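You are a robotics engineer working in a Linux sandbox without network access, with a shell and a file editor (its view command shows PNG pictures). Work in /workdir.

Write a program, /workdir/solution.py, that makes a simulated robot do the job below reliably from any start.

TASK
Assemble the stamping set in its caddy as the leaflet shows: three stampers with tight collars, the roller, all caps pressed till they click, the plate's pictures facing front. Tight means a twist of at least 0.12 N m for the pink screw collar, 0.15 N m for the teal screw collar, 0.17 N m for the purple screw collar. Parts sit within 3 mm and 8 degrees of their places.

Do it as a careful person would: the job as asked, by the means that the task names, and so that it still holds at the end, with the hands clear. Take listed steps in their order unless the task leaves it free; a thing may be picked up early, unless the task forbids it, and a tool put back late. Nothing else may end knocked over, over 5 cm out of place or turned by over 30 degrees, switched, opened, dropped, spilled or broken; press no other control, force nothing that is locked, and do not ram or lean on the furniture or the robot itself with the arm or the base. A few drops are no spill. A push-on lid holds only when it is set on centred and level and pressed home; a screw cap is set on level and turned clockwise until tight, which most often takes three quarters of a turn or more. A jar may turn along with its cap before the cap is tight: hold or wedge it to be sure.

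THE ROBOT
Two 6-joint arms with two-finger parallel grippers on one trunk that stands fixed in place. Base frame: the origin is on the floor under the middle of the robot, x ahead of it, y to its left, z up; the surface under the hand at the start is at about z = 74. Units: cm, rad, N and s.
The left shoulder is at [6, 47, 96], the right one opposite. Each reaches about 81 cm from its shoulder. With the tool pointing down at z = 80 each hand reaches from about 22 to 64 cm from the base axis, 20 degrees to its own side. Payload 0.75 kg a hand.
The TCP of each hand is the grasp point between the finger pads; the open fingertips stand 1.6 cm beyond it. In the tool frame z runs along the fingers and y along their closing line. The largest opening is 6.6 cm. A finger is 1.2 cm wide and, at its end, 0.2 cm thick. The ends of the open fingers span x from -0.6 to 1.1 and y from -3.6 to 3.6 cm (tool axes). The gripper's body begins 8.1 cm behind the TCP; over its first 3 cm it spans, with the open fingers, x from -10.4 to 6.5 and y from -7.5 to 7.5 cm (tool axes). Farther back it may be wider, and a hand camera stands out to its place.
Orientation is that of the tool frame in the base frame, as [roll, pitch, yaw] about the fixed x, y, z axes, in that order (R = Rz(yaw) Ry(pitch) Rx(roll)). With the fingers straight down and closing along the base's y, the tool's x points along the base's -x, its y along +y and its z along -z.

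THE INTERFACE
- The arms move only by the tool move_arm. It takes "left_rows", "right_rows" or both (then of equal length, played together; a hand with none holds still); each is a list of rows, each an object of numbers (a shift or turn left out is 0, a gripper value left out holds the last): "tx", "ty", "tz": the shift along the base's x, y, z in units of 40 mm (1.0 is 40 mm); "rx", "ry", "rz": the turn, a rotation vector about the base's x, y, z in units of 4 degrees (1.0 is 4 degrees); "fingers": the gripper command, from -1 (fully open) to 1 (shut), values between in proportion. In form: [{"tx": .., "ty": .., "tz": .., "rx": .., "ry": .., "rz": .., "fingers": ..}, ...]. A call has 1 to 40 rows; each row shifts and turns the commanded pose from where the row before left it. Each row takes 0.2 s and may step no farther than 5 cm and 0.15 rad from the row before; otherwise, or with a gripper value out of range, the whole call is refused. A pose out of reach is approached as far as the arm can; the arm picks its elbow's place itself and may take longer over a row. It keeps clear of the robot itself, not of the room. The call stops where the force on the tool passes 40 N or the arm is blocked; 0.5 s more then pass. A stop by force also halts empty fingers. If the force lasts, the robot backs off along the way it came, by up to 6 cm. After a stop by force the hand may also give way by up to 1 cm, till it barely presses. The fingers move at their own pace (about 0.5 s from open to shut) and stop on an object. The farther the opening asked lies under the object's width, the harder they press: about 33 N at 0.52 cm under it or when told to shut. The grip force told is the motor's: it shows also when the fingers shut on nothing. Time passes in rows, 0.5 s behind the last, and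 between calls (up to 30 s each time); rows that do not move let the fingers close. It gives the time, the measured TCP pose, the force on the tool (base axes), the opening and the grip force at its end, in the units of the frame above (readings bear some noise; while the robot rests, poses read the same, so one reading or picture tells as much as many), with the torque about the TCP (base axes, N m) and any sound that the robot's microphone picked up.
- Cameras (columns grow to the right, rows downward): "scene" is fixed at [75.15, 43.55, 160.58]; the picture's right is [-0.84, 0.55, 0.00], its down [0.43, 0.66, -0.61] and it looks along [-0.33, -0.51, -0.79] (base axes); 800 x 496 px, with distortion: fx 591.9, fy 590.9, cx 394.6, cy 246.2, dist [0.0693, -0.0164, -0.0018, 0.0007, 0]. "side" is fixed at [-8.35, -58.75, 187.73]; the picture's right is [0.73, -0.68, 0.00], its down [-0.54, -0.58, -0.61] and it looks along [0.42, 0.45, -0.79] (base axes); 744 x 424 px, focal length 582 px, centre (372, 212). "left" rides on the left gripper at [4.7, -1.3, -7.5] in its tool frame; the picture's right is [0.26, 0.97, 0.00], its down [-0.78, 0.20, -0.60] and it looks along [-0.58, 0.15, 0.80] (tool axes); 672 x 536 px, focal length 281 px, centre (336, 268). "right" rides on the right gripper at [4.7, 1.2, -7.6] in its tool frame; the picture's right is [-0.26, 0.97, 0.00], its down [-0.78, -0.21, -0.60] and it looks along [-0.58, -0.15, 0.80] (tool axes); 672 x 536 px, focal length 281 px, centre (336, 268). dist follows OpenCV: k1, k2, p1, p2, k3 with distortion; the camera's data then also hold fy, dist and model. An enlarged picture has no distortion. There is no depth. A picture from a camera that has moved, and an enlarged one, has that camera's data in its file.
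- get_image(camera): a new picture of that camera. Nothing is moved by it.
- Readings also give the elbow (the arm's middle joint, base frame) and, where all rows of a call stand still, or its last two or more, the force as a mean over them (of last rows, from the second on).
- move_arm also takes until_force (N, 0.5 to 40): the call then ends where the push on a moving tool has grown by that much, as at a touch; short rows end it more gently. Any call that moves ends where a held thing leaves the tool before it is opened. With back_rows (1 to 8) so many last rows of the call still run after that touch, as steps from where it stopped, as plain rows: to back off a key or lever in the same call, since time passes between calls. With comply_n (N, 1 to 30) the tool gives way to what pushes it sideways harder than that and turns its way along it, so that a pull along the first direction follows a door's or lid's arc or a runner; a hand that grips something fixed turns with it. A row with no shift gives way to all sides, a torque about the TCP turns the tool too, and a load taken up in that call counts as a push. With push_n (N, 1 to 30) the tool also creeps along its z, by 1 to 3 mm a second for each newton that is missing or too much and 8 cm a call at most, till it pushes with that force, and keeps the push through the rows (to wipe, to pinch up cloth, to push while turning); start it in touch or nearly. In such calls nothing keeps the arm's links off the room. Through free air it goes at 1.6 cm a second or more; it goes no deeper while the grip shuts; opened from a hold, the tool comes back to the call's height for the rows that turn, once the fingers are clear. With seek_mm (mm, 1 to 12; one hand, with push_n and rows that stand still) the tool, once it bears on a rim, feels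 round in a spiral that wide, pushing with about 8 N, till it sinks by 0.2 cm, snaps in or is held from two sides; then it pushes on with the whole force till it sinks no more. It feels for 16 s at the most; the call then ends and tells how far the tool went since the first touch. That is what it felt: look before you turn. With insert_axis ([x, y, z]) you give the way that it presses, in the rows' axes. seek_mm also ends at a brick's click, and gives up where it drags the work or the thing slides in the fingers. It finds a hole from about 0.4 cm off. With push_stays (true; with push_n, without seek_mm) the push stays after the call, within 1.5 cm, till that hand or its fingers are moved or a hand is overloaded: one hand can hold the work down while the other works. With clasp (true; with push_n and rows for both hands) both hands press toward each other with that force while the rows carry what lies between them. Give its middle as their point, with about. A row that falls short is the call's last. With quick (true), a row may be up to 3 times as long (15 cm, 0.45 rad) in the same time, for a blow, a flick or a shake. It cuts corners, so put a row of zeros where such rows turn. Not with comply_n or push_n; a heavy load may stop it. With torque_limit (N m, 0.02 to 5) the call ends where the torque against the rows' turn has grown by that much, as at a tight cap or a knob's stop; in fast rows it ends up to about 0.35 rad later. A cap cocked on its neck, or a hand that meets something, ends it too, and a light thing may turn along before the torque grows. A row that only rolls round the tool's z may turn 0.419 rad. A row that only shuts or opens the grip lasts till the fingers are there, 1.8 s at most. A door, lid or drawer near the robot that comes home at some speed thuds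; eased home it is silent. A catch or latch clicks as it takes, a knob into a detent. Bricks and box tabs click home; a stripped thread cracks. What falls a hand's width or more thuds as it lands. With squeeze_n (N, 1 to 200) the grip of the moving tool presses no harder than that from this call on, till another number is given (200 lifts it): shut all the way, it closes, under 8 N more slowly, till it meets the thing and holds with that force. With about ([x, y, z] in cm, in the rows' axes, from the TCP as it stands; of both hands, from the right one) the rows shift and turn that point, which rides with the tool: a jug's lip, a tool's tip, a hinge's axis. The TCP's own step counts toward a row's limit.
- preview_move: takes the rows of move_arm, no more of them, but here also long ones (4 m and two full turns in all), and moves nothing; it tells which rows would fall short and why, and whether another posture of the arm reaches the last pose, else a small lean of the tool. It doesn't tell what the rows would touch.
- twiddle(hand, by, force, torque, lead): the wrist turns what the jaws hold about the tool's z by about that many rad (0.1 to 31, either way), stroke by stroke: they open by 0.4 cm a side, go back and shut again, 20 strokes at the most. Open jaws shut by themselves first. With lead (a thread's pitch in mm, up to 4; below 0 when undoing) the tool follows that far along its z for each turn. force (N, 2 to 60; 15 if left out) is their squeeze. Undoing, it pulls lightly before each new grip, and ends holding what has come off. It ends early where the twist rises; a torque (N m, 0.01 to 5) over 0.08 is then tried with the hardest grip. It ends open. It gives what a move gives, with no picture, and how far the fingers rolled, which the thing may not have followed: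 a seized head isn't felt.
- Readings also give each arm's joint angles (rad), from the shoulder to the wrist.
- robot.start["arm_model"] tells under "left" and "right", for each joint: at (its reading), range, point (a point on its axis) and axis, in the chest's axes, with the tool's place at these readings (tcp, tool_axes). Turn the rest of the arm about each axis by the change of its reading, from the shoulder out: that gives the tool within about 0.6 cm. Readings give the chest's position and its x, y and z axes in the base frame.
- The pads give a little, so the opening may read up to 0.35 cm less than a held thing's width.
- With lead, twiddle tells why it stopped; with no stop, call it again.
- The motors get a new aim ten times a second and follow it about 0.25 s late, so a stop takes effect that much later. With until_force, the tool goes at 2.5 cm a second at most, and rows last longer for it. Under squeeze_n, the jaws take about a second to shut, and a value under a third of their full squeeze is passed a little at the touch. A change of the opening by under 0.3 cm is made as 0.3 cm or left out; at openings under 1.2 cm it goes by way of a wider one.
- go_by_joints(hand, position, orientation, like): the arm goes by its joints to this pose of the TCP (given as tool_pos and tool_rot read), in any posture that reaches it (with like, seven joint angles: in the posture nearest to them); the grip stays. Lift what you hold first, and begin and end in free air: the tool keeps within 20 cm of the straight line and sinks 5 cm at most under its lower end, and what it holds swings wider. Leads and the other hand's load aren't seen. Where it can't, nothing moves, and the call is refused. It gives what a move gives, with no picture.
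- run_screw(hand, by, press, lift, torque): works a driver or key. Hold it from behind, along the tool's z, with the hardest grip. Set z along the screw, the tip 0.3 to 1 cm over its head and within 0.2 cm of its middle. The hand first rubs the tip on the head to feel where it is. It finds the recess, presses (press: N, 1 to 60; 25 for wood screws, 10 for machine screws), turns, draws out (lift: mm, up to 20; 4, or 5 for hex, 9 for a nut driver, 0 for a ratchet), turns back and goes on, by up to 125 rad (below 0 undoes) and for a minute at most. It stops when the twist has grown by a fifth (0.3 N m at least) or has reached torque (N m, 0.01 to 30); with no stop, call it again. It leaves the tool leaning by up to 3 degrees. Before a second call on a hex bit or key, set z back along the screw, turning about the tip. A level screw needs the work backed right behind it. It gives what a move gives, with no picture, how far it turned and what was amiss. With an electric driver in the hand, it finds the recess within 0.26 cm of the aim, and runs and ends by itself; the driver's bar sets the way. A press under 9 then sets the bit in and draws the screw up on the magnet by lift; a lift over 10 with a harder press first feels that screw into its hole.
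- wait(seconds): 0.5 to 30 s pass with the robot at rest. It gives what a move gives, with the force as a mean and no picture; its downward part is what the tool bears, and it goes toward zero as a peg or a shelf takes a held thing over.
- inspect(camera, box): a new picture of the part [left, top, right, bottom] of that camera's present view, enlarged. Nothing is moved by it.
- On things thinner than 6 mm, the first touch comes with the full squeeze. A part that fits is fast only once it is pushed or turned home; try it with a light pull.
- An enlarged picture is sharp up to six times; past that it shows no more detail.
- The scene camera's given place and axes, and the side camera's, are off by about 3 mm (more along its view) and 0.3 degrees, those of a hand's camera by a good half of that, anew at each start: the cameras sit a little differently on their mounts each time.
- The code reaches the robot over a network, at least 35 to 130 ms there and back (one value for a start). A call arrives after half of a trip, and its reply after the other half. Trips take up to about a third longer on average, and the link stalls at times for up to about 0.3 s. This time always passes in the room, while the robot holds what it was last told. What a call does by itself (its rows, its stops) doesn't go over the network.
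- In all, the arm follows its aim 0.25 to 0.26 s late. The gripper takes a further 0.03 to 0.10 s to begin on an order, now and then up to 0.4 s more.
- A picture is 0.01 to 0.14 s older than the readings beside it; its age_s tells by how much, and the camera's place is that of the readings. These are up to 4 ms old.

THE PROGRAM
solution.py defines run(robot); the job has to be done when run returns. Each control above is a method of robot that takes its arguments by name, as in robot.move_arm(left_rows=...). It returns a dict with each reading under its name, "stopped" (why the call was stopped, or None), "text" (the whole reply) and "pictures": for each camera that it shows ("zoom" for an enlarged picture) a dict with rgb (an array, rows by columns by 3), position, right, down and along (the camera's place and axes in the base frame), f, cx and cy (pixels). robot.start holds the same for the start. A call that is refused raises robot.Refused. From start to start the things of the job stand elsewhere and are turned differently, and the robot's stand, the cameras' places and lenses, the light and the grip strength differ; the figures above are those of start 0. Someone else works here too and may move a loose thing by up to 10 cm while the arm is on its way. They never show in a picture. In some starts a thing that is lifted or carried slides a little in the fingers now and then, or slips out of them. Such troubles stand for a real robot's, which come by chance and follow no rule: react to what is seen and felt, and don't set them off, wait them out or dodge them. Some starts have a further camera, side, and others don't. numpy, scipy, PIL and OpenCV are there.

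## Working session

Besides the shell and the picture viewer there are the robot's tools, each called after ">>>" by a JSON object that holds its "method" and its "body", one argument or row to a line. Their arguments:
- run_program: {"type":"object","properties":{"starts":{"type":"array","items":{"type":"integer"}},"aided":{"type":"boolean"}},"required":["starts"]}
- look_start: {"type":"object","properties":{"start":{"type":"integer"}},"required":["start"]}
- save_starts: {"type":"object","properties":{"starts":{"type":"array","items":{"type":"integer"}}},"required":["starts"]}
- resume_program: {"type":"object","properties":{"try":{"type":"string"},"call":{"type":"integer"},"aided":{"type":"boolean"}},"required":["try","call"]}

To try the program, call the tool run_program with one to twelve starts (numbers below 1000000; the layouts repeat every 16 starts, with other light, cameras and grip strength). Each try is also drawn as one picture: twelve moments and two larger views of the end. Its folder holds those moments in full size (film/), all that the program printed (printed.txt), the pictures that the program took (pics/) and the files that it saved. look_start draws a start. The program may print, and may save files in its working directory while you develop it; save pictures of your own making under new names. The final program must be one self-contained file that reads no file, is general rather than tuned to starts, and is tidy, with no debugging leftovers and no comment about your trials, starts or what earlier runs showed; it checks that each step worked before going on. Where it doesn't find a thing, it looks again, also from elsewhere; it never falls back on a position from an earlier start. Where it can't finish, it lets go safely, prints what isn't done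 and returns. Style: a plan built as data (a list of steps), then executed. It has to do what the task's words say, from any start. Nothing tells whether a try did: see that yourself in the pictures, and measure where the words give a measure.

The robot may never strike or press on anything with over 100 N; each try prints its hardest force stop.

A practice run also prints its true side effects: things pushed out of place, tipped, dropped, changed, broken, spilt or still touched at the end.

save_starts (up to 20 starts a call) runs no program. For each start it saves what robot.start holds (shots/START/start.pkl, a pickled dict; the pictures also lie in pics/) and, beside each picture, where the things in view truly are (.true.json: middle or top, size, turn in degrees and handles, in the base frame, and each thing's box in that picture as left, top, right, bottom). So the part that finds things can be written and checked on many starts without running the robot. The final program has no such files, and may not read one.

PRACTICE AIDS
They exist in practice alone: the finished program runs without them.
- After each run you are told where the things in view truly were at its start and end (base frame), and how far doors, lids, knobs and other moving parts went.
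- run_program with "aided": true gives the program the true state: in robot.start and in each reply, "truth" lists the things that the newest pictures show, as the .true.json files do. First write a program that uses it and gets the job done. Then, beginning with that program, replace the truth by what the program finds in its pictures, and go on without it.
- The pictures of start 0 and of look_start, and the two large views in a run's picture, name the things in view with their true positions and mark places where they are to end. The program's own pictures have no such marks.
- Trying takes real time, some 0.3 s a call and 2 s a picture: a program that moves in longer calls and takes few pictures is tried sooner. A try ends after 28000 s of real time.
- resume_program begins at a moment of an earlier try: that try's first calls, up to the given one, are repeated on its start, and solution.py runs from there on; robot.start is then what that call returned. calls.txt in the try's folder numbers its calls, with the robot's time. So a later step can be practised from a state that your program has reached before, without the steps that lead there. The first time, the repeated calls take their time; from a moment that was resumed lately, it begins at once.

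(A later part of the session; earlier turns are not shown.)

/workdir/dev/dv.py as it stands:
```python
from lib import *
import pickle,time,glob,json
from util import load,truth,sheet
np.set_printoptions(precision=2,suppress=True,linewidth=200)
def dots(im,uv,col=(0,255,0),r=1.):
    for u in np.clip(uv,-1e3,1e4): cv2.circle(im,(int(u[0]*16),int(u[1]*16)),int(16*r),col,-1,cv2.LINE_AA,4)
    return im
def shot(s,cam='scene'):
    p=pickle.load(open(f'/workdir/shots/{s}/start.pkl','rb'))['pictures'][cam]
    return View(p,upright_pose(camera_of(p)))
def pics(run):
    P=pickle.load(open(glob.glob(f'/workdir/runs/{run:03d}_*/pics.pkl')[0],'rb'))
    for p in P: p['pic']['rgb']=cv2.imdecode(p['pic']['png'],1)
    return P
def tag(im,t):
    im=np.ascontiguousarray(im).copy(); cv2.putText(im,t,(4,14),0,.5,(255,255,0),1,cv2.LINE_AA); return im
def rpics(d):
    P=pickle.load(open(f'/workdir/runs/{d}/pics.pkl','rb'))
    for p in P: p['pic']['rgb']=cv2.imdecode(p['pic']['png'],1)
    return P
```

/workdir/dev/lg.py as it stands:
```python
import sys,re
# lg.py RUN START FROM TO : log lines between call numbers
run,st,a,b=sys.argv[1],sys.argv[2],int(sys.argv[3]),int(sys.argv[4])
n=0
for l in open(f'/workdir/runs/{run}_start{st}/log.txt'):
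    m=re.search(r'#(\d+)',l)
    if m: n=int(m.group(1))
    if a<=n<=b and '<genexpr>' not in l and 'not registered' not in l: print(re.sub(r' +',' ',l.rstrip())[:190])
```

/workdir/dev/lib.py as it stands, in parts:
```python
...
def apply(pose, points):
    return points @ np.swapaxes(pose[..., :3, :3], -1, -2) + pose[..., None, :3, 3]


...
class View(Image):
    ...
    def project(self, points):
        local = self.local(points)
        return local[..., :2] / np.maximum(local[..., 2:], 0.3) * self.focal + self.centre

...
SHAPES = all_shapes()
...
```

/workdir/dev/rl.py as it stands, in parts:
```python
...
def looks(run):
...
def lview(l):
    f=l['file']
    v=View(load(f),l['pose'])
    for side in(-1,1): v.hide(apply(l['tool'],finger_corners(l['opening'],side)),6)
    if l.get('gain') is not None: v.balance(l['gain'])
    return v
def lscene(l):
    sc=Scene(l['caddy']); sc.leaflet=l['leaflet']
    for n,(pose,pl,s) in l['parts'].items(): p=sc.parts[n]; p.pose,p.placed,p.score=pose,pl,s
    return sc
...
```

```bash
cd /workdir/dev && python lg.py 056 2013 1280 1803 | cut -c1-200 | grep -v "^ *land" | head -150
```

```text
 #1281 held s0.99 sup0.99 w0.11 foot [-1.2 0.03 5.85] err [ 0.04 -0.35 0.67] tilt 0/4
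 #1281 insert from [-0.04 0.04 1.97] [-0.1 -0. -0. ] true [-0.08 0.39 1.3 ]
 #1283 INS plate seat 1.77 F [-10. -7. 13.] | 67 d12,7 | 117 d16,54
 #1286 held s0.99 sup0.99 w0.11 foot [-1.15 0.01 5.87] err [ 0.02 -0.3 0.67] tilt 2/6
 place seat right tilt 25 az 88 camz 0.4 q [0.6 0.89 1.04 0.4 0.99 1.94]
 #1291 held s0.99 sup0.99 w0.11 foot [-1.02 0.01 5.92] err [ 0.11 -0.22 0.65] tilt 2/5
 #1300 held s0.99 sup0.99 w0.11 foot [-0.99 0.04 5.93] err [ 0.17 -0.25 0.67] tilt 0/3
 #1300 insert from [ 0.01 -0.02 2.07] [ 0.4 -0.3 -0.1] true [-0.17 0.21 1.4 ]
 #1302 INS plate seat 1.76 F [-7. -5. 12.] | 78 d21,6 | 116 d28,38
 #1305 held s0.99 sup0.99 w0.11 foot [-0.9 0.04 5.96] err [ 0.14 -0.25 0.62] tilt 2/6
 place seat right tilt 22 az 89 camz 0.4 q [0.61 0.91 0.99 0.34 1.04 1.99]
 #1310 held s0.99 sup0.99 w0.11 foot [-0.86 0.04 5.97] err [ 0.18 -0.26 0.62] tilt 1/4
 #1313 held s0.99 sup0.99 w0.11 foot [-0.88 0.03 5.97] err [ 0.18 -0.27 0.63] tilt 0/3
 #1313 insert from [-0. -0.05 2.13] [-0.2 -0.1 -0.1] true [-0.18 0.24 1.5 ]
 #1315 INS plate seat 1.81 F [-10. -7. 12.] | 76 d7,11 | 121 d5,58
 #1318 held s0.99 sup0.99 w0.11 foot [-0.88 0.03 5.96] err [ 0.13 -0.25 0.59] tilt 1/5
 place seat right tilt 22 az 88 camz 0.4 q [0.61 0.91 0.99 0.34 1.04 2. ]
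 #1323 held s1.00 sup1.00 w0.11 foot [-0.8 0.03 5.99] err [ 0.19 -0.23 0.66] tilt 1/4
 #1332 held s0.99 sup0.99 w0.11 foot [-0.8 -0.02 6. ] err [ 0.17 -0.27 0.69] tilt 1/3
 #1332 insert from [-0.02 -0.03 2.19] [ 0.7 0.5 -0.1] true [-0.16 0.2 1.5 ]
 #1334 INS plate seat 1.61 F [-1. -2. 11.] | 73 d31,5 | 101 d38,28
 #1337 held s0.99 sup0.99 w0.11 foot [-0.52 0.01 6.05] err [ 0.17 -0.26 0.65] tilt 4/7
 place seat right tilt 18 az 88 camz 0.3 q [0.63 0.94 0.92 0.25 1.11 2.07]
 #1342 held s0.99 sup0.99 w0.11 foot [-0.51 0.04 6.05] err [ 0.11 -0.25 0.66] tilt 1/3
 #1351 held s0.99 sup0.99 w0.11 foot [-0.55 0.06 6.04] err [ 0.13 -0.19 0.68] tilt 0/2
 #1351 insert from [ 0.06 -0.05 1.98] [-0.2 -0.3 -0.1] true [-0.09 0.15 1.3 ]
 #1353 INS plate seat 1.83 F [-8. -6. 9.] | 72 d24,-0 | 123 d24,47
 #1356 held s0.99 sup0.99 w0.11 foot [-0.46 0.03 6.06] err [ 0.14 -0.17 0.65] tilt 2/4
 place rest [ 33.36 -16.05 74.85] up [ 0.09 -0.03 1. ] v100.0 right tilt 20 az 103 camz 0.3 q [0.68 0.37 2.05 0.52 0.65 1.8 ]
 #1362 held s1.00 sup1.00 w0.11 foot [-0.26 0.06 6.1 ] err [ 0.24 -0.42 0.57] tilt 7/6
 #1365 held s1.00 sup1.00 w0.11 foot [-0.28 0.04 6.09] err [ 0.27 -0.4 0.56] tilt 5/5
 #1365 insert from [-0.03 -0.01 2.33] [-0.4 0.1 -0.1] true [-0.29 0.41 1.77]
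 #1367 INS plate rest 1.52 F [-1. -6. 18.] | 17 d7,14 | 87 d49,18
 #1370 held s1.00 sup1.00 w0.11 foot [-0.15 0.05 6.1 ] err [ 0.29 -0.34 0.63] tilt 6/5
 place rest [ 33.36 -16.05 74.85] up [ 0.09 -0.03 1. ] v100.0 right tilt 17 az 106 camz 0.3 q [0.7 0.37 2.02 0.41 0.68 1.92]
 #1373 held s1.00 sup1.00 w0.11 foot [-0.18 0.05 6.11] err [ 0.33 -0.3 0.62] tilt 5/5
 #1376 held s1.00 sup1.00 w0.11 foot [-0.17 0.04 6.11] err [ 0.3 -0.36 0.57] tilt 6/5
 #1376 insert from [ 0.02 -0.02 2.44] [ 0. 0.1 -0.2] true [-0.27 0.34 1.87]
 #1378 INS plate rest 1.45 F [-3. -7. 20.] | 15 d6,2 | 80 d35,-3
 #1381 held s1.00 sup1.00 w0.11 foot [-0.16 0.07 6.11] err [ 0.26 -0.36 0.61] tilt 6/5
 place rest [ 33.36 -16.05 74.85] up [ 0.09 -0.03 1. ] v100.0 right tilt 17 az 107 camz 0.3 q [0.7 0.38 2.02 0.42 0.69 1.91]
 #1386 held s0.99 sup0.99 w0.11 foot [-0.48 0.08 6.06] err [ 0.32 -0.32 0.86] tilt 5/5
 #1395 held s1.00 sup1.00 w0.11 foot [-0.53 0.07 6.05] err [ 0.33 -0.39 0.86] tilt 6/5
 #1395 insert from [ 0.03 -0.02 2.53] [-0.6 0.2 0. ] true [-0.29 0.4 1.67]
 #1396 INS plate rest 1.97 F [-3. -3. 14.] | 52 d18,31
 #1399 held s1.00 sup1.00 w0.11 foot [-0.72 0.07 6.02] err [ 0.37 -0.39 0.86] tilt 5/5
 place rest [ 33.36 -16.05 74.85] up [ 0.09 -0.03 1. ] v100.0 right tilt 22 az 101 camz 0.4 q [0.66 0.36 2.07 0.61 0.63 1.71]
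 #1402 held s1.00 sup1.00 w0.11 foot [-0.71 0.06 6.03] err [ 0.35 -0.44 0.85] tilt 6/5
 #1409 held s1.00 sup1.00 w0.11 foot [-0.74 0.06 6.02] err [ 0.34 -0.47 0.81] tilt 5/4
 #1409 insert from [-0.01 -0.05 2.47] [-0.4 -0. -0. ] true [-0.35 0.44 1.67]
 #1410 INS plate rest 1.80 F [ 0. -0. 8.] | 35 d16,4
 #1413 held s1.00 sup1.00 w0.11 foot [-0.8 0.09 6. ] err [ 0.32 -0.43 0.87] tilt 5/4
 place rest [ 33.36 -16.05 74.85] up [ 0.09 -0.03 1. ] v100.0 right tilt 23 az 102 camz 0.4 q [0.66 0.36 2.08 0.64 0.63 1.68]
 #1416 held s1.00 sup1.00 w0.11 foot [-0.83 0.07 6. ] err [ 0.28 -0.47 0.8 ] tilt 6/5
 #1423 held s1.00 sup1.00 w0.11 foot [-0.8 0.07 6. ] err [ 0.37 -0.51 0.79] tilt 6/5
 #1423 insert from [ 0.02 -0.01 2.46] [ 0.4 -0.2 -0.1] true [-0.35 0.48 1.67]
 #1424 INS plate rest 1.83 F [-2. -5. 11.] | 38 d15,-4
 #1427 held s1.00 sup1.00 w0.11 foot [-0.77 0.07 6.01] err [ 0.34 -0.49 0.79] tilt 6/5
 place rest [ 33.36 -16.05 74.85] up [ 0.09 -0.03 1. ] v100.0 right tilt 23 az 101 camz 0.4 q [0.66 0.36 2.08 0.62 0.63 1.7 ]
 #1430 held s1.00 sup1.00 w0.11 foot [-0.72 0.07 6.01] err [ 0.29 -0.37 0.78] tilt 6/5
 #1433 held s0.99 sup0.99 w0.11 foot [-0.74 0.09 6.01] err [ 0.31 -0.44 0.85] tilt 5/5
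 #1433 insert from [ 0.01 -0.01 2.42] [-0.2 -0. 0.1] true [-0.3 0.43 1.57]
 #1434 INS plate rest 1.83 F [-0. -4. 12.] | 38 d21,6
 #1437 held s1.00 sup1.00 w0.11 foot [-0.73 0.07 6.01] err [ 0.35 -0.46 0.79] tilt 6/5
 place rest [ 33.36 -16.05 74.85] up [ 0.09 -0.03 1. ] v100.0 right tilt 22 az 102 camz 0.4 q [0.66 0.36 2.07 0.6 0.63 1.71]
 #1440 held s1.00 sup1.00 w0.11 foot [-0.71 0.07 6.02] err [ 0.29 -0.41 0.76] tilt 6/5
 #1447 held s1.00 sup1.00 w0.11 foot [-0.78 0.07 6.01] err [ 0.37 -0.46 0.79] tilt 6/5
 #1456 held s1.00 sup1.00 w0.11 foot [-0.78 0.07 6. ] err [ 0.32 -0.46 0.8 ] tilt 6/5
 #1456 insert from [-0.02 0.05 2.57] [-0.2 0.1 -0. ] true [-0.33 0.51 1.77]
 #1457 INS plate rest 1.96 F [ 0. -0. 11.] | 51 d21,26
 #1460 held s1.00 sup1.00 w0.11 foot [-0.85 0.05 5.99] err [ 0.3 -0.37 0.83] tilt 5/4
 place rest [ 33.36 -16.05 74.85] up [ 0.09 -0.03 1. ] v100.0 right tilt 24 az 101 camz 0.4 q [0.66 0.36 2.09 0.65 0.62 1.66]
 #1463 held s1.00 sup1.00 w0.11 foot [-0.83 0.06 5.99] err [ 0.35 -0.41 0.76] tilt 6/4
 #1466 held s0.99 sup0.99 w0.11 foot [-0.93 0.06 5.96] err [ 0.28 -0.43 0.83] tilt 5/5
 #1469 held s1.00 sup1.00 w0.11 foot [-0.9 0.06 5.97] err [ 0.27 -0.46 0.77] tilt 6/5
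 #1469 insert from [-0.01 0.07 2.44] [ 0.4 -0.1 -0.1] true [-0.29 0.51 1.67]
 #1470 INS plate rest 1.93 F [-1. -3. 14.] | 48 d16,14
 #1473 held s1.00 sup1.00 w0.11 foot [-0.97 0.05 5.96] err [ 0.36 -0.39 0.74] tilt 5/4
 TROUBLE #1473 the plate does not go in
 #1475 MOVED plate [32.6, -15.9, 80.6] 4 -> [32.6, -16.6, 78.3] 14
 #1494 survey 0s caddy [49.44 -6.54 77.2 ] leaflet [68.14 -5.9 ]
 plate [ 33.8 -15.93 81.34] s0.93 az -18 err [0.26 0.21 3.04] tilt 5/14
STEP 22 put plate #1494 t2158
 grasp right tilt 18 az 107 camz 0.3 q [0.69 0.3 1.98 0.38 0.79 1.96] h5.2 rise 2.5 5 0.1s
 #1500 locate s0.96 [ 34.1 -17. 81.3] err [ 0.56 -0.86 3. ] tilt 6/14
 grasp right tilt 18 az 108 camz 0.3 q [0.66 0.29 2. 0.4 0.79 1.92] h5.2 rise 2.5 5 0.1s
 #1504 locate s0.96 [ 34.28 -17.24 81.3 ] err [ 0.74 -1.1 3. ] tilt 5/14
 TROUBLE #1509 the fingers are 0.0 cm apart and do not hold the part
 #1530 survey 0s caddy [49.44 -6.54 77.2 ] leaflet [68.14 -5.9 ]
 plate [ 34.28 -17.24 81.3 ] s0.89 az -9 err [ 0.74 -1.1 3. ] tilt 5/14
STEP 22 put plate #1530 t2192
 grasp right tilt 17 az 111 camz 0.3 q [0.63 0.29 2.01 0.38 0.82 1.87] h5.2 rise 2.5 5 0.1s
 #1536 locate s0.89 [ 34.17 -16.59 81.22] err [ 0.64 -0.44 2.92] tilt 6/14
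 grasp right tilt 17 az 111 camz 0.3 q [0.67 0.31 1.97 0.38 0.81 1.94] h5.2 rise 2.5 5 0.1s
 #1540 locate s0.89 [ 34.17 -16.28 81.23] err [ 0.63 -0.14 2.93] tilt 7/14
 TROUBLE #1545 the fingers are 0.0 cm apart and do not hold the part
 #1566 survey 0s caddy [49.44 -6.54 77.2 ] leaflet [68.14 -5.9 ]
 plate [ 34.17 -16.28 81.23] s0.96 az -9 err [ 0.63 -0.14 2.93] tilt 7/14
STEP 22 put plate #1566 t2227
 grasp right tilt 17 az 112 camz 0.3 q [0.65 0.3 1.99 0.38 0.82 1.92] h5.2 rise 2.5 5 0.1s
 #1572 locate s0.96 [ 34.19 -16.61 81.14] err [ 0.65 -0.47 2.84] tilt 6/14
 grasp right tilt 17 az 113 camz 0.3 q [0.65 0.3 1.99 0.37 0.83 1.91] h5.2 rise 2.4 5 0.1s
 #1576 locate s0.96 [ 34.18 -16.44 81.01] err [ 0.64 -0.3 2.71] tilt 6/14
 TROUBLE #1581 the fingers are 0.0 cm apart and do not hold the part
 #1602 survey 0s caddy [49.44 -6.54 77.2 ] leaflet [68.14 -5.9 ]
 plate [ 34.18 -16.44 81.01] s0.95 az -4 err [ 0.64 -0.3 2.71] tilt 6/14
STEP 22 put plate #1602 t2262
 grasp left tilt 52 az -94 camz 0.8 q [-1.04 0.89 1.2 -1.08 0.49 -1.76] h5.2 rise 2.4 5 0.1s
 #1608 locate s0.95 [ 34.11 -15.35 80.97] err [0.57 0.79 2.67] tilt 6/14
 grasp right tilt 17 az 112 camz 0.3 q [0.7 0.34 1.93 0.36 0.82 2.01] h5.2 rise 2.4 5 0.1s
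 grasp right tilt 17 az 112 camz 0.3 q [0.7 0.34 1.93 0.36 0.82 2.01] h5.2 rise 2.4 5 0.1s
 #1618 locate s0.95 [ 34.16 -16.26 80.91] err [ 0.62 -0.12 2.61] tilt 7/14
 grasp right tilt 17 az 114 camz 0.3 q [0.68 0.33 1.95 0.36 0.83 1.97] h5.2 rise 2.4 5 0.1s
 #1622 locate s0.95 [ 34.13 -16.27 80.81] err [ 0.6 -0.12 2.51] tilt 7/14
 TROUBLE #1627 the fingers are 0.0 cm apart and do not hold the part
 #1648 survey 0s caddy [49.44 -6.54 77.2 ] leaflet [68.14 -5.9 ]
 plate [ 34.13 -16.27 80.81] s0.97 az -4 err [ 0.6 -0.12 2.51] tilt 7/14
STEP 22 put plate #1648 t2315
 grasp left tilt 52 az -94 camz 0.8 q [-1.04 0.89 1.21 -1.09 0.49 -1.76] h5.2 rise 2.4 5 0.1s
 #1654 locate s0.97 [ 34.08 -15.26 80.84] err [0.54 0.89 2.54] tilt 7/14
 grasp right tilt 17 az 112 camz 0.3 q [0.7 0.34 1.94 0.38 0.82 1.99] h5.2 rise 2.4 5 0.1s
 grasp right tilt 17 az 112 camz 0.3 q [0.7 0.34 1.94 0.38 0.82 1.99] h5.2 rise 2.4 5 0.1s
 #1664 locate s0.97 [ 34.11 -16.32 80.76] err [ 0.57 -0.17 2.46] tilt 7/14
 grasp left tilt 52 az -94 camz 0.8 q [-1.04 0.89 1.2 -1.07 0.49 -1.77] h5.2 rise 2.4 5 0.1s
 grasp left tilt 52 az -94 camz 0.8 q [-1.04 0.89 1.2 -1.07 0.49 -1.77] h5.2 rise 2.4 5 0.1s
 #1674 locate s0.97 [ 34.07 -15.3 80.71] err [0.53 0.85 2.41] tilt 6/14
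 grasp right tilt 17 az 112 camz 0.3 q [0.7 0.34 1.94 0.38 0.81 1.98] h5.2 rise 2.4 5 0.1s
 #1678 locate s0.97 [ 34.11 -15.48 80.65] err [0.57 0.67 2.35] tilt 6/14
 TROUBLE #1683 the fingers are 0.0 cm apart and do not hold the part
 #1704 survey 0s caddy [49.44 -6.54 77.2 ] leaflet [68.14 -5.9 ]
 plate [ 34.11 -15.48 80.65] s0.96 az -10 err [0.57 0.67 2.35] tilt 6/14
STEP 22 put plate #1704 t2387
 grasp right tilt 39 az 98 camz 0.6 q [0.54 0.33 2.15 1.1 0.71 1.21] h5.2 rise 2.5 5 0.1s
 #1710 locate s0.96 [ 34.05 -16.96 80.59] err [ 0.51 -0.81 2.29] tilt 6/14
 grasp right tilt 24 az 106 camz 0.4 q [0.58 0.29 2.08 0.6 0.75 1.66] h5.2 rise 2.4 5 0.1s
 #1714 locate s0.92 [ 33.65 -16.46 77.78] err [ 0.12 -0.31 -0.52] tilt 4/14
 grasp right tilt 25 az 98 camz 0.4 q [0.6 0.34 2.15 0.75 0.59 1.51] h5.2 rise 2.6 5 0.1s
 #1721 locate s0.92 [ 33.62 -16.47 77.82] err [ 0.09 -0.33 -0.48] tilt 5/14
 grasp right tilt 25 az 100 camz 0.4 q [0.6 0.34 2.14 0.73 0.61 1.53] h5.2 rise 2.6 5 0.1s
 #1725 locate s0.92 [ 33.63 -16.49 77.83] err [ 0.09 -0.34 -0.47] tilt 5/14
 #1731 held s0.98 sup0.98 w0.11 foot [0.52 0.08 6.39] err [ 0.12 -0.25 -0.43] tilt 5/13
 #1733 held s0.98 sup0.98 w0.11 foot [ 0.67 -0. 6.39] err [ 0.12 -0.16 -0.39] tilt 6/14
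 place seat right tilt 20 az 93 camz 0.3 q [0.6 0.92 0.96 0.3 1.11 2.01]
 #1738 held s0.98 sup0.98 w0.11 foot [ 0.65 -0.07 6.4 ] err [-0.04 0.04 -0.29] tilt 1/7
 #1747 held s0.98 sup0.98 w0.11 foot [ 0.59 -0.04 6.4 ] err [ 0.01 0.04 -0.4 ] tilt 1/7
 #1752 held s0.98 sup0.98 w0.11 foot [ 0.65 -0.03 6.39] err [ 0.02 0.1 -0.34] tilt 1/8
 #1752 insert from [0.03 0.08 2.06] [ 0.5 -0.2 -0.2] true [ 0.01 -0.05 2.4 ]
 #1755 INS plate seat -0.03 F [4. 3. 5.] | -17 d-8,-7 | -19 d-1,-5 | 7 d-2,6
 #1759 guided w0.59 pad [-0.1 -2.35 5.03] F [15.3 10.1 -3.7]
 => truth [52.2, -6.5, 78.6] tilt 2 yaw -90.0 off seat [ 0. -0.03 -0. ]
```

```bash
cd /workdir/dev && python lg.py 056 2013 1195 1282 | cut -c1-200 | grep -v "^ *land" | tail -42; cat ps.py; sed -n 1,342p ../src/46_find.py
```

```text
 #1197 held s0.99 sup0.99 w0.11 foot [-0.61 0.03 5.99] err [0.13 0.01 0.4 ] tilt 4/3
 #1206 held s0.99 sup0.99 w0.11 foot [-0.7 0.03 5.98] err [ 0.16 -0.08 0.29] tilt 1/1
 #1215 held s1.00 sup1.00 w0.11 foot [-0.7 0.02 5.97] err [ 0.13 -0.07 0.34] tilt 0/1
 #1215 insert from [ 0.03 -0.02 1.94] [-0.1 0.2 -0.1] true [-0.09 0.05 1.6 ]
 #1217 INS plate seat 1.61 F [-4. -2. 11.] | 51 d17,7 | 101 d13,53
 #1220 held s1.00 sup1.00 w0.11 foot [-0.7 0.01 5.97] err [ 0.16 -0.09 0.29] tilt 1/3
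 place seat right tilt 21 az 89 camz 0.4 q [0.62 0.92 0.97 0.31 1.06 2.02]
 #1225 held s1.00 sup1.00 w0.11 foot [-0.68 0.01 5.98] err [ 0.13 -0.12 0.32] tilt 1/2
 #1228 held s1.00 sup1.00 w0.11 foot [-0.7 0.01 5.97] err [ 0.05 -0.09 0.33] tilt 0/2
 #1228 insert from [-0.02 -0. 2.03] [ 0. -0.1 -0.1] true [-0.07 0.09 1.7 ]
 #1230 INS plate seat 1.58 F [-12. -6. 9.] | 51 d7,12 | 98 d1,54
 #1233 held s0.99 sup0.99 w0.11 foot [-0.76 0.02 5.96] err [ 0.09 -0.12 0.33] tilt 0/3
 place seat right tilt 21 az 89 camz 0.4 q [0.61 0.92 0.97 0.32 1.06 2.01]
 #1238 held s1.00 sup1.00 w0.11 foot [-0.74 0.02 5.97] err [ 0.13 -0.15 0.35] tilt 0/3
 #1247 held s0.99 sup0.99 w0.11 foot [-0.79 0.04 5.95] err [ 0.08 -0.18 0.26] tilt 1/2
 #1256 held s0.97 sup0.97 w0.11 foot [-1.26 0.11 5.82] err [ 0.18 -0.15 0.84] tilt 5/3
 #1265 held s0.98 sup0.98 w0.11 foot [-1.5 0.05 5.74] err [ 0.23 -0.28 0.76] tilt 3/1
 #1268 held s0.99 sup0.99 w0.11 foot [-1.54 0.09 5.71] err [ 0.11 -0.37 0.74] tilt 0/4
 #1268 insert from [ 0.03 -0.05 2.04] [-0.3 -0.2 -0.2] true [-0.08 0.33 1.3 ]
 #1270 INS plate seat 1.60 F [-5. -5. 12.] | 74 d26,-2 | 100 d41,18
 #1273 held s0.99 sup0.99 w0.11 foot [-1.32 0.05 5.79] err [ 0.06 -0.45 0.62] tilt 3/9
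 place seat right tilt 27 az 89 camz 0.5 q [0.58 0.89 1.07 0.45 0.97 1.89]
 #1278 held s0.99 sup0.99 w0.11 foot [-1.21 0.04 5.84] err [ 0.12 -0.34 0.69] tilt 1/6
 #1281 held s0.99 sup0.99 w0.11 foot [-1.2 0.03 5.85] err [ 0.04 -0.35 0.67] tilt 0/4
 #1281 insert from [-0.04 0.04 1.97] [-0.1 -0. -0. ] true [-0.08 0.39 1.3 ]
import sys,glob,os,cv2,numpy as np
# ps.py RUN FROM TO [step] : hand pictures between call numbers
d=glob.glob(f'/workdir/runs/{sys.argv[1]}*')[0]; a,b=int(sys.argv[2]),int(sys.argv[3]); st=int(sys.argv[4]) if len(sys.argv)>4 else 1
F=sorted([(int(os.path.basename(f).split('_')[0]),f) for f in glob.glob(d+'/pics/*.png') if f.endswith(('left.png','right.png'))])
ims=[]
for n,f in [x for x in F if a<=x[0]<=b][::st][:16]:
    im=cv2.imread(f)[0:380,130:542].copy(); cv2.putText(im,f'{n}{f[-8]}',(4,18),0,.6,(0,255,255),1,cv2.LINE_AA); ims.append(im)
while len(ims)%4: ims.append(0*ims[0])
cv2.imwrite('/workdir/tmp/a.png',np.vstack([np.hstack(ims[i:i+4]) for i in range(0,len(ims),4)]))
# ---------------------------------------------------------------- finding parts

SURE_SCORE, FAIR_SCORE, LEAST_SCORE = 0.75, 0.58, 0.42


@dataclass
class Sighting:
    """A fitted pose, how well it explains the picture in all, and the share of its edges that showed."""
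    pose: np.ndarray
    score: float
    support: float = 0.0


def fill(mask, view, points, value):
    corners = cv2.convexHull(np.clip(view.project(points), -1e3, 1e4).astype(np.float32))
    return cv2.fillConvexPoly(mask, np.round(corners * 16).astype(np.int32), value, cv2.LINE_8, 4)


def silhouette(view, shape, pose):
    """The pixels in which a part shows its colour."""
    mask = np.zeros_like(view.clear)
    for piece in shape.pieces:
        fill(mask, view, apply(pose, piece), 1)
    if shape.bore:
        ends = [fill(np.zeros_like(mask), view, apply(pose, ring(shape.bore, height)), 1) for height in (0.3, shape.height)]
        mask &= 1 - (ends[0] & ends[1])
    if shape.kind == 'plate' and apply(inv(pose), view.eye[None])[0, 0] < -0.1:
        face = (shape.points[shape.points[:, 0] < 0] - shape.middle) * [1, 0.97, 0.97] + shape.middle
        fill(mask, view, apply(pose, face), 0)
    return mask


def template(view, shape, pose):
    """Weights that give the mean inside a part's silhouette less the mean just round it.

    Of a clear jelly that stands upright, the flange's top and the dome show best and count most.
    """
    inside = silhouette(view, shape, pose)
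    width = 2 * int(0.45 * view.fineness) + 1
    around = cv2.dilate(inside, cv2.getStructuringElement(cv2.MORPH_ELLIPSE, (width, width))) - inside
    if shape.kind == 'jelly' and pose[2, 2] > 0.9:
        for (height, radius, _), weight in zip(shape.rims, (3, 1, 3)):
            fill(inside, view, apply(pose, ring(radius, height)), weight)
    return (inside / max(inside.sum(), 1) - around / max(around.sum(), 1)).astype(np.float32)


def overlap(view, shape, pose, unlike):
    """How well a part's colour fills its silhouette and, where unlike things lie behind, ends there: 1 at best."""
    weights, evidence = template(view, shape, pose) * view.clear, view.evidence(shape.colour)
    inside, around = np.maximum(weights, 0), np.maximum(-weights, 0) * unlike
    return (inside * evidence).sum() / max(inside.sum(), 0.4) - (around * evidence).sum() / max(around.sum(), 0.4)


def slide_to_match(view, shape, pose, reach):
    """Slides a part level, by up to reach, to where its silhouette matches best."""
    weights = template(view, shape, pose)
    left, top, width, height = cv2.boundingRect((weights != 0).astype(np.uint8))
    if not width:
        return Sighting(pose, -1.0)
    steps = int(reach * view.fineness)
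    evidence = np.where(view.clear, view.evidence(shape.colour), np.float32(0.35))
    evidence = np.pad(evidence, steps)[top:top + height + 2 * steps, left:left + width + 2 * steps]
    scores = cv2.matchTemplate(evidence, weights[top:top + height, left:left + width], cv2.TM_CCORR)
    _, score, _, best = cv2.minMaxLoc(scores)
    middle = shape.middle_at(pose)
    return Sighting(shift(view.on_level(view.project(middle) + np.array(best) - steps, middle[2]) - middle) @ pose, score)


def fit_plate(view, shape, pose, freedom, pivot, floor):
    """Fits what shows of the plate over a floor by its blue face and rim as a whole; it is too thin to show two edges."""
    def placed(amounts):
        return nudge(shift(pivot), freedom @ amounts) @ shift(-pivot) @ pose

    def blurred(image, width):
        return cv2.GaussianBlur(image * near, (0, 0), max(width * view.fineness, 0.7))

    def likeness(amounts, seen, width):
        trial = placed(amounts)
        sunk = np.clip(floor - apply(trial, shape.points)[:, 2], 0, 2.5)
        showing = replace(shape, pieces=[shape.points + sunk[:, None] * Z])
        drawn = blurred(silhouette(view, showing, trial), width)
        return (drawn * seen).sum() ** 2 / ((drawn ** 2).sum() * (seen ** 2).sum() + 1.0)

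    near = np.zeros_like(view.clear)
    view.hide(apply(pose, shape.points), 2.0 * view.fineness, near, 1)
    near = (near * view.clear).astype(np.float32)
    random, best, spread = np.random.default_rng(0), np.zeros(freedom.shape[1]), np.eye(freedom.shape[1])
    for width in (0.3, 0.25, 0.2, 0.15, 0.1, 0.08, 0.06, 0.06):
        seen = blurred(view.evidence(shape.colour), width)
        trials = np.r_[best[None], best + random.standard_normal((60, len(best))) @ spread.T]
        scores = np.array([likeness(amounts, seen, width) - 0.004 * amounts @ amounts for amounts in trials])
        elite = trials[np.argsort(-scores)[:10]]
        best, spread = elite[0], np.linalg.cholesky(np.cov(elite.T) + 0.004 * np.eye(len(best)))
    return Sighting(placed(best), scores.max(), scores.max())


class Finder:
    """Measures the parts' poses in views of the scene."""

    def __init__(self, scene):
        self.scene = scene

    def window(self, view, part, point, half, fineness):
        """A crop about a point in which the known things in front of it are blanked."""
        crop = view.crop(point, half, fineness)
        self.scene.mark_zones(crop)
        in_front = [other for other in self.scene.standing([part])
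                    if norm(other.middle - view.eye) < norm(point - view.eye) and norm((other.middle - point)[:2]) > 1.5]
        self.scene.cover(crop, in_front, 0.1, crop.clear)
        return crop

    def close_window(self, view, part, pose):
        shape = part.shape
        return self.window(view, part, shape.middle_at(pose), shape.extent + 2.5, 24)

    def unlike(self, crop, part):
        """The pixels in which no other known thing has the part's colour."""
        mask, colour = np.ones_like(crop.clear), part.shape.colour
        self.scene.cover(crop, [other for other in self.scene.standing([part]) if other.shape.colour == colour], 0.1, mask)
        if part.shape.kind == 'barrel':
            crop.hide(apply(self.scene.caddy, np.r_[SOCKETS[colour], 0] + ring(SOCKET_SIZES[colour] * 1.15, 0, 6, np.pi / 6)), 1, mask)
        return mask

    def edges_in_scene(self, part, unlike):
        """The edge model of a part, less what is hidden and with due regard to things of its colour."""
        caddy, others, outline = self.scene.caddy, self.scene.standing([part]), part_edges(part.shape)

        def model(view, pose):
            edges = outline(view, pose)
            shown = (edges.points[:, 2] > caddy[2, 3] + 0.15) | (self.scene.inset(CADDY_BOX, edges.points) < 0)
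            rays = edges.points[:, None] + unit(view.eye - edges.points)[:, None] * np.arange(0.15, 8, 0.3)[:, None]
            for other in others:
                if norm((other.middle - part.shape.middle_at(pose))[:2]) < 2:
                    shown &= shape_distance(other.shape, other.pose, rays).min(1) > 0.04
            beside = view.sample(unlike, view.project(edges.points) + 3 * edges.normals)
            style = np.where(beside, edges.style, CREASE)
            return Edges(edges.points[shown], edges.normals[shown], style[shown], edges.colour)
        return model

    def slot_top(self, pose):
        """The height up to which a plate in this pose is hidden in a slot."""
        return max((self.scene.fixture(box)[0][2, 3] + box[1][2] for box in (PLATE_HOLDER, CADDY_BOX)
                    if self.scene.inset(box, pose[:3, 3]) > 0 and pose[2, 2] > 0.8), default=0.0)

    def refine(self, crop, part, pose, freedom, reach, pivot=None):
        """Fits a part that may be off the pose by reach cm, and scores the fit."""
        shape = part.shape
        pivot = shape.middle_at(pose) if pivot is None else pivot
        if shape.kind == 'plate':
            return fit_plate(crop, shape, pose, freedom, pivot, self.slot_top(pose))
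        finest = max(2.0, 0.08 * crop.fineness)
        reaches = [r for r in reach * crop.fineness * 0.65 ** np.arange(6) if r > finest] + [finest] * 2
        unlike = self.unlike(crop, part)
        fit = fit_edges([crop], self.edges_in_scene(part, unlike), pose, freedom, reaches, pivot)
        support = fit.support * min(1.0, fit.count / 25)
        return Sighting(fit.pose, 0.5 * support + 0.5 * overlap(crop, shape, fit.pose, unlike), support)

    def rest_freedom(self, part, pose):
        """How far a resting part may be off a pose; more where it may lean on the board's edge."""
        middle = part.shape.middle_at(pose)
        leaning = min(abs(self.scene.inset(box, middle)) for box in (BOARD_BOX, CADDY_BOX)) < part.shape.radius + 1
        lying = abs(pose[2, 2]) < 0.7
        tilt = 0.12 if leaning else 0.04 if lying else 0.015
        return np.diag([0.5, 0.5, 0.35 if leaning else 0.12, tilt, tilt, 0.25])

    def rests(self, shape, point):
        """The ways in which a part may rest at a point, in groups that look alike."""
        spot = self.scene.ground(point)
        groups = []
        for tilt in rad(shape.rests):
            period = shape.symmetry if abs(np.cos(tilt)) > 0.9 else 2 * np.pi
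            groups.append([shape.resting(spot, tilt, yaw) for yaw in np.arange(0, max(period - 0.01, 0.01), rad(15))])
        if abs(self.scene.inset(BOARD_BOX, spot)) < shape.radius + 0.5:
            inward = np.diff(self.scene.inset(BOARD_BOX, spot + 0.01 * np.array([[-X, X], [-Y, Y], [Z, Z]])))[:, 0]
            foot = np.r_[spot[:2], self.scene.caddy[2, 3] + BOARD_TOP - BOARD_HEIGHT / 2]
            over_edge = shift(foot) @ turn(unit(np.cross(inward, Z)), BOARD_HEIGHT / (1.6 * shape.radius)) @ shift(-spot)
            groups.append([over_edge @ pose for pose in groups[0]])
        return groups

    def fit_standing(self, view, part, pose, play=1.0):
        """Fits a part that should stand in this pose in a slot or on a stack, with the play that it has there."""
        foot = np.r_[pose[:2, 3], min(pose[2, 3] + 0.7, self.scene.caddy[2, 3] - 1.2)]
        freedom = np.diag([0.05, 0.05, 0.04, 0.02, 0.02, 0.03 * (part.shape.kind == 'barrel')]) * play
        if part.shape.kind == 'plate':
            freedom = np.diag([0.15, 0.15, 0.1, 0.025, 0.06, 0.012]) * play ** 0.5
        return self.refine(self.close_window(view, part, pose), part, pose, freedom, 0.3 * play ** 0.5, foot)

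    def fit_berthed(self, view, part, berth):
        """Fits a part in a berth, where it may also sit askew or, if it fits badly, be cocked on one side of the rim."""
        straight, shape = self.fit_standing(view, part, berth), part.shape
        if straight.score > SURE_SCORE and shape.kind != 'plate':
            return straight
        crop, starts = self.close_window(view, part, berth), [(shift(0.3 * Z) @ berth, 1.0)]
        if straight.score < FAIR_SCORE and shape.kind in ('jelly', 'collar', 'cap'):
            starts += [(shift(0.6 * Z + 0.4 * side) @ berth @ turn(np.cross(side, Z) @ berth[:3, :3], 0.3), 0.5)
                       for side in compass(rad(np.arange(0, 360, 45)))]
        freedom = np.diag([0.4, 0.4, 0.4, 0.15, 0.15, 0.2 * bool(shape.symmetry)])
        askew = max((self.refine(crop, part, start, freedom, reach) for start, reach in starts), key=lambda s: s.score)
        askew.score -= 0.08
        return max(straight, askew, key=lambda s: s.score)

    def fit_wedged(self, views, plate, seat):
        """Fits the plate in its slot, where it may be home, hang on one corner or, less likely, lean either way."""
        upright = [seat] + [seat @ shift(corner) @ turn(X, -0.05 * corner[1]) @ shift(-corner) for corner in (-3 * Y, 3 * Y)]
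        leaning = [leaning_in_slot(seat, side * lean, depth) for side in (-1, 1) for lean, depth in ((9, 1.0), (20, 0.7), (34, 0.55))]
        views = self.best_views(views, plate.shape, seat)
        fits = [[self.fit_standing(view, plate, start) for view in views] for start in upright + leaning]
        merits = np.mean([[s.score for s in sightings] for sightings in fits], 1) + 0.02 * (np.arange(len(fits)) < len(upright))
        return max(fits[merits.argmax()], key=lambda s: s.score)

    def fit_resting(self, view, part, pose, reach):
        """Fits a loose part near a pose; one that is not upright has to fit the better."""
        for berth in part.berths:
            if part.shape.sits_in(berth, pose):
                return self.fit_berthed(view, part, berth)
        crop = self.close_window(view, part, pose)
        pose = slide_to_match(crop, part.shape, pose, reach).pose
        sighting = self.refine(crop, part, pose, self.rest_freedom(part, pose), 0.45)
        if not part.tumbled:
            sighting.score -= 0.0 if pose[2, 2] > 0.9 else 0.03 if pose[2, 2] > -0.9 else 0.08
        middle = part.shape.middle_at(sighting.pose)
        room = [shape_distance(other.shape, other.pose, middle) for other in self.scene.standing([part]) if other.placed]
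        if min([self.scene.to_holders(middle)] + room) < 0.4:
            sighting.score = 0.0
        return sighting

    def identify(self, view, part, point, reach, thorough=False):
        """The best sighting of a loose part within reach of a point."""
        shape = part.shape
        coarse = self.window(view, part, point, shape.extent + reach + 2.5, 9)
        starts = []
        for group in self.rests(shape, point):
            matches = sorted((slide_to_match(coarse, shape, pose, reach) for pose in group), key=lambda s: -s.score)
            starts += matches[:1] + [s for s in matches if s.pose[:3, 2] @ matches[0].pose[:3, 2] < -0.5][:1]
            starts += matches[1:4] if thorough and len(group) == 4 else []
        least = max(0.2, max(start.score for start in starts) - (0.3 if thorough else 0.15))
        sightings = [Sighting(None, 0.0)] + [self.fit_berthed(view, part, berth) for berth in part.berths
                                             if thorough and norm(shape.middle_at(berth) - point) < reach + 1]
        for start in starts:
            if start.score > least:
                middle = shape.middle_at(start.pose)
                pose = shift(self.settle(view, middle, self.scene.ground(point)[2]) - middle) @ start.pose
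                sightings.append(self.fit_resting(view, part, pose, 0.6))
        return max(sightings, key=lambda s: s.score)

    def settle(self, view, middle, assumed):
        """Moves a point along its ray, if the ground under it is not at the assumed height."""
        for drop in (CADDY_HEIGHT, CADDY_HEIGHT + BOARD_HEIGHT, 0.0):
            height = self.scene.caddy[2, 3] - drop
            moved = view.on_level(view.project(middle), middle[2] + height - assumed)
            if abs(self.scene.ground(moved)[2] - height) < 0.01:
                return moved
        return middle

    def seeds(self, view, colour):
        """Spots on and about the board where something of this colour may be."""
        scene, fineness = self.scene, 5
        free = view.clear.copy()
        scene.cover(view, scene.standing(), 0.3, free)
        if colour == 'pale':
            for box in (PLATE_HOLDER, HANDLE_BLOCK):
                scene.cover_box(view, scene.fixture(box), 0.2, free)
        for colour_in_socket, socket in SOCKETS.items():
            view.hide(apply(scene.caddy, np.r_[socket, 0] + ring(1.2 * SOCKET_SIZES[colour_in_socket], 0)), 1, free)
        if scene.leaflet is not None:
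            scene.cover_box(view, scene.leaflet_box(), -0.3, free)
        x, y = np.meshgrid(np.arange(-28, 26, 1 / fineness), np.arange(-47, 47, 1 / fineness), indexing='ij')
        spots = apply(scene.board, np.dstack([x, y, np.full_like(x, BOARD_TOP + 1.2)]))
        pixels = view.project(spots)
        rgb = cv2.GaussianBlur(view.rgb, (0, 0), max(0.3, 0.4 * view.scale(scene.caddy[:3, 3]) / fineness))
        inside = (pixels.clip(0, np.array(rgb.shape[1::-1]) - 1.0))
        usable = view.sample(free, pixels) * (view.local(spots)[..., 2] > 2) * (spots[..., 0] > ROBOT_BENCH[1][0])
        chart = Image(view.sample(rgb, inside), fineness)
        scene.mark_zones(view)
        chart.clear, chart.zones = usable.astype(np.uint8), view.zones[tuple(np.moveaxis(inside.astype(int), 2, 0)[::-1])]
        evidence = chart.evidence(colour) * usable
        blobs = cv2.GaussianBlur(evidence, (0, 0), 0.8 * fineness) - cv2.GaussianBlur(evidence, (0, 0), 3 * fineness)
        peaks = (blobs == cv2.dilate(blobs, np.ones((5 * fineness, 5 * fineness)))) & (blobs > (0.05 if colour == 'blue' else 0.14))
        return spots[peaks][np.argsort(-blobs[peaks])][:8]

    @staticmethod
    def best_views(views, shape, pose):
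        """The three views, at most, that show a place best, each from another viewpoint."""
        points, middle = apply(pose, shape.points[::5]), shape.middle_at(pose)
        merits = [view.sample(view.clear, view.project(points)).mean() ** 6 * min(view.scale(middle), 25) for view in views]
        chosen = []
        for index in np.argsort(merits)[::-1]:
            if merits[index] >= min(5, max(merits)) and all(norm(views[index].eye - view.eye) > 1 for view in chosen):
                chosen.append(views[index])
        return chosen[:3]

    def confirm(self, views, part, pose):
        """A sighting as the views that show its place best judge it together."""
        sightings = [self.fit_resting(view, part, pose, 0.8) for view in self.best_views(views, part.shape, pose)]
        sightings.sort(key=lambda s: -s.score)
        return Sighting(sightings[0].pose, np.average([s.score for s in sightings], weights=(3, 2, 1)[:len(sightings)]))

    def judge(self, views, part):
        """How well a part that has been put in its place shows there."""
        return max(self.fit_standing(view, part, part.pose, 2.0).score for view in self.best_views(views, part.shape, part.pose))

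    def search(self, view_groups, parts):
        """Looks for lost parts; later groups of views are searched only for what is still in doubt."""
        views = [view for group in view_groups for view in group]
        for colour in (*HUES, 'blue', 'pale'):
            options = {part: [] for part in parts if part.shape.colour == colour}
            for group in view_groups:
                options = {part: known for part, known in options.items() if part.pose is None or part.score < SURE_SCORE}
                for part in options:
                    part.pose = None
                seeds = [(view, seed) for view in group if options for seed in self.seeds(view, colour)]
                for part, known in options.items():
                    found = [self.identify(view, part, seed, 1.5 + 0.35 * part.shape.height) for view, seed in seeds]
                    found += [Sighting(berth, 1.0) for berth in part.berths]
                    for sighting in sorted(found, key=lambda s: -s.score)[:6]:
                        if sighting.score > LEAST_SCORE and not any(part.shape.alike(sighting.pose, s.pose) for s in known):
                            known.append(self.confirm(views, part, sighting.pose))
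                self.share_out(options)

    def share_out(self, options):
        """Gives each part one of its sightings at most, no two in one place, for the highest total score."""
        def clash(first, second):
            return any(shape_distance(a, pose_a, b.middle_at(pose_b)) < 0.8
                       for (a, pose_a), (b, pose_b) in ((first, second), (second, first)))

        def total(choice):
            chosen = [(part.shape, sighting.pose) for part, sighting in zip(options, choice) if sighting]
            if any(clash(*pair) for pair in itertools.combinations(chosen, 2)):
                return -1.0
            return sum(sighting.score - LEAST_SCORE for sighting in choice if sighting)

        taken = [(part.shape, part.pose) for part in self.scene.standing(options) if not part.placed]
        shortlists = []
        for part, known in options.items():
            free = [s for s in known if not any(clash((part.shape, s.pose), other) for other in taken
                                                if other[0].colour == part.shape.colour)]
            shortlists.append([None] + sorted(free, key=lambda s: -s.score)[:4])
        for part, sighting in zip(options, max(itertools.product(*shortlists), key=total)):
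            if sighting:
                part.pose, part.score = sighting.pose, sighting.score
```

```bash
cd /workdir/dev && python lg.py 056 2013 1140 1200 | cut -c1-200 | grep -v "^ *land" | tail -22; cat > qb.py <<'E'
from rl import *
import sys
run=sys.argv[1]; L=looks(run); ims=[]; name=sys.argv[2].replace('_',' ')
for n in sys.argv[3:]:
    i=min(range(len(L)),key=lambda i:abs(L[i]['n']-int(n))); l=L[i]; v=lview(l); sc=lscene(l)
    im=v.rgb.copy(); nx=L[min(i+1,len(L)-1)]
    pose=l['tool']@nx['hold'] if nx['hold'] is not None else nx['parts'][name][0]
    px=v.project(apply(pose,SHAPES[name].points))
    if np.isfinite(px).all(): cv2.polylines(im,[cv2.convexHull(np.clip(px,-3000,3000).astype(np.int32))],True,(0,255,0),1)
    ims.append(tag(im,str(l['n'])))
while len(ims)%3: ims.append(0*ims[0])
cv2.imwrite('/workdir/tmp/a.png',np.vstack([np.hstack(ims[i:i+3]) for i in range(0,len(ims),3)])[...,::-1])
E
python qb.py 056_start2013 plate 1178 1215 1256 1500 1540 1714
```

```text
 #1146 held s0.92 sup0.93 w2.80 foot [0.68 0.05 1.76] err [0.25 0.04 0.17] tilt 0/1
 #1146 stray handle s0.54 sup0.72 moved [0. 0. 0.] err [ 0.29 -0. 0. ] tilt 0/0
 #1153 held s0.97 sup0.98 w2.80 foot [0.68 0.05 1.76] err [0.31 0.03 0.08] tilt 0/1
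 #1153 stray handle s0.58 sup0.74 moved [0. 0. 0.] err [ 0.3 -0. 0. ] tilt 0/0
 #1153 insert from [0.04 0.04 1.08] [ 0.2 0. -0.3] true [-0.27 0.01 1. ]
 #1154 INS end cap seat 0.06 F [2. 1. 5.] | 16 d2,7
 #1159 measure_seated end cap s0.97 sup1.00 moved [-0.01 0.03 0.01] err [ 0.36 -0.08 0.11] tilt 0/0
 => truth [46.3, -17.2, 86.7] tilt 0 yaw -145.0 off seat [-0.37 0.11 -0.1 ]
STEP 21 press end cap #1159 t1720
 #1169 move_arm heard: snap
 #1172 pushed [ 47.61 -16.86 87.4 ] right
 #1174 measure_seated end cap s0.94 sup0.97 moved [-0.02 0.04 -0.02] err [0.25 0.03 0.08] tilt 0/0
 => truth [46.4, -17.3, 86.6] tilt 0 yaw -145.0 off seat [-0.27 0.01 -0.1 ]
STEP 22 put plate #1174 t1737
 grasp right tilt 15 az 95 camz 0.3 q [0.74 0.35 2.05 0.34 0.62 1.99] h5.2 rise 2.6 5 0.1s
 #1180 locate s0.98 [ 33.77 -16.23 77.76] err [ 0.33 -0.18 -0.04] tilt 4/5
 grasp right tilt 16 az 103 camz 0.3 q [0.71 0.37 2.03 0.4 0.66 1.92] h5.2 rise 2.6 5 0.1s
 #1184 locate s0.98 [ 33.63 -16.15 77.83] err [ 0.19 -0.11 0.03] tilt 6/5
 #1190 held s0.98 sup0.98 w0.11 foot [-0.25 0.06 6.05] err [ 0.21 -0.19 0.02] tilt 5/5
 #1192 held s1.00 sup1.00 w0.11 foot [-0.25 0.03 6.04] err [ 0.24 -0.18 0.05] tilt 6/6
 place seat right tilt 16 az 89 camz 0.3 q [0.64 0.96 0.87 0.22 1.16 2.1 ]
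 #1197 held s0.99 sup0.99 w0.11 foot [-0.61 0.03 5.99] err [0.13 0.01 0.4 ] tilt 4/3
```

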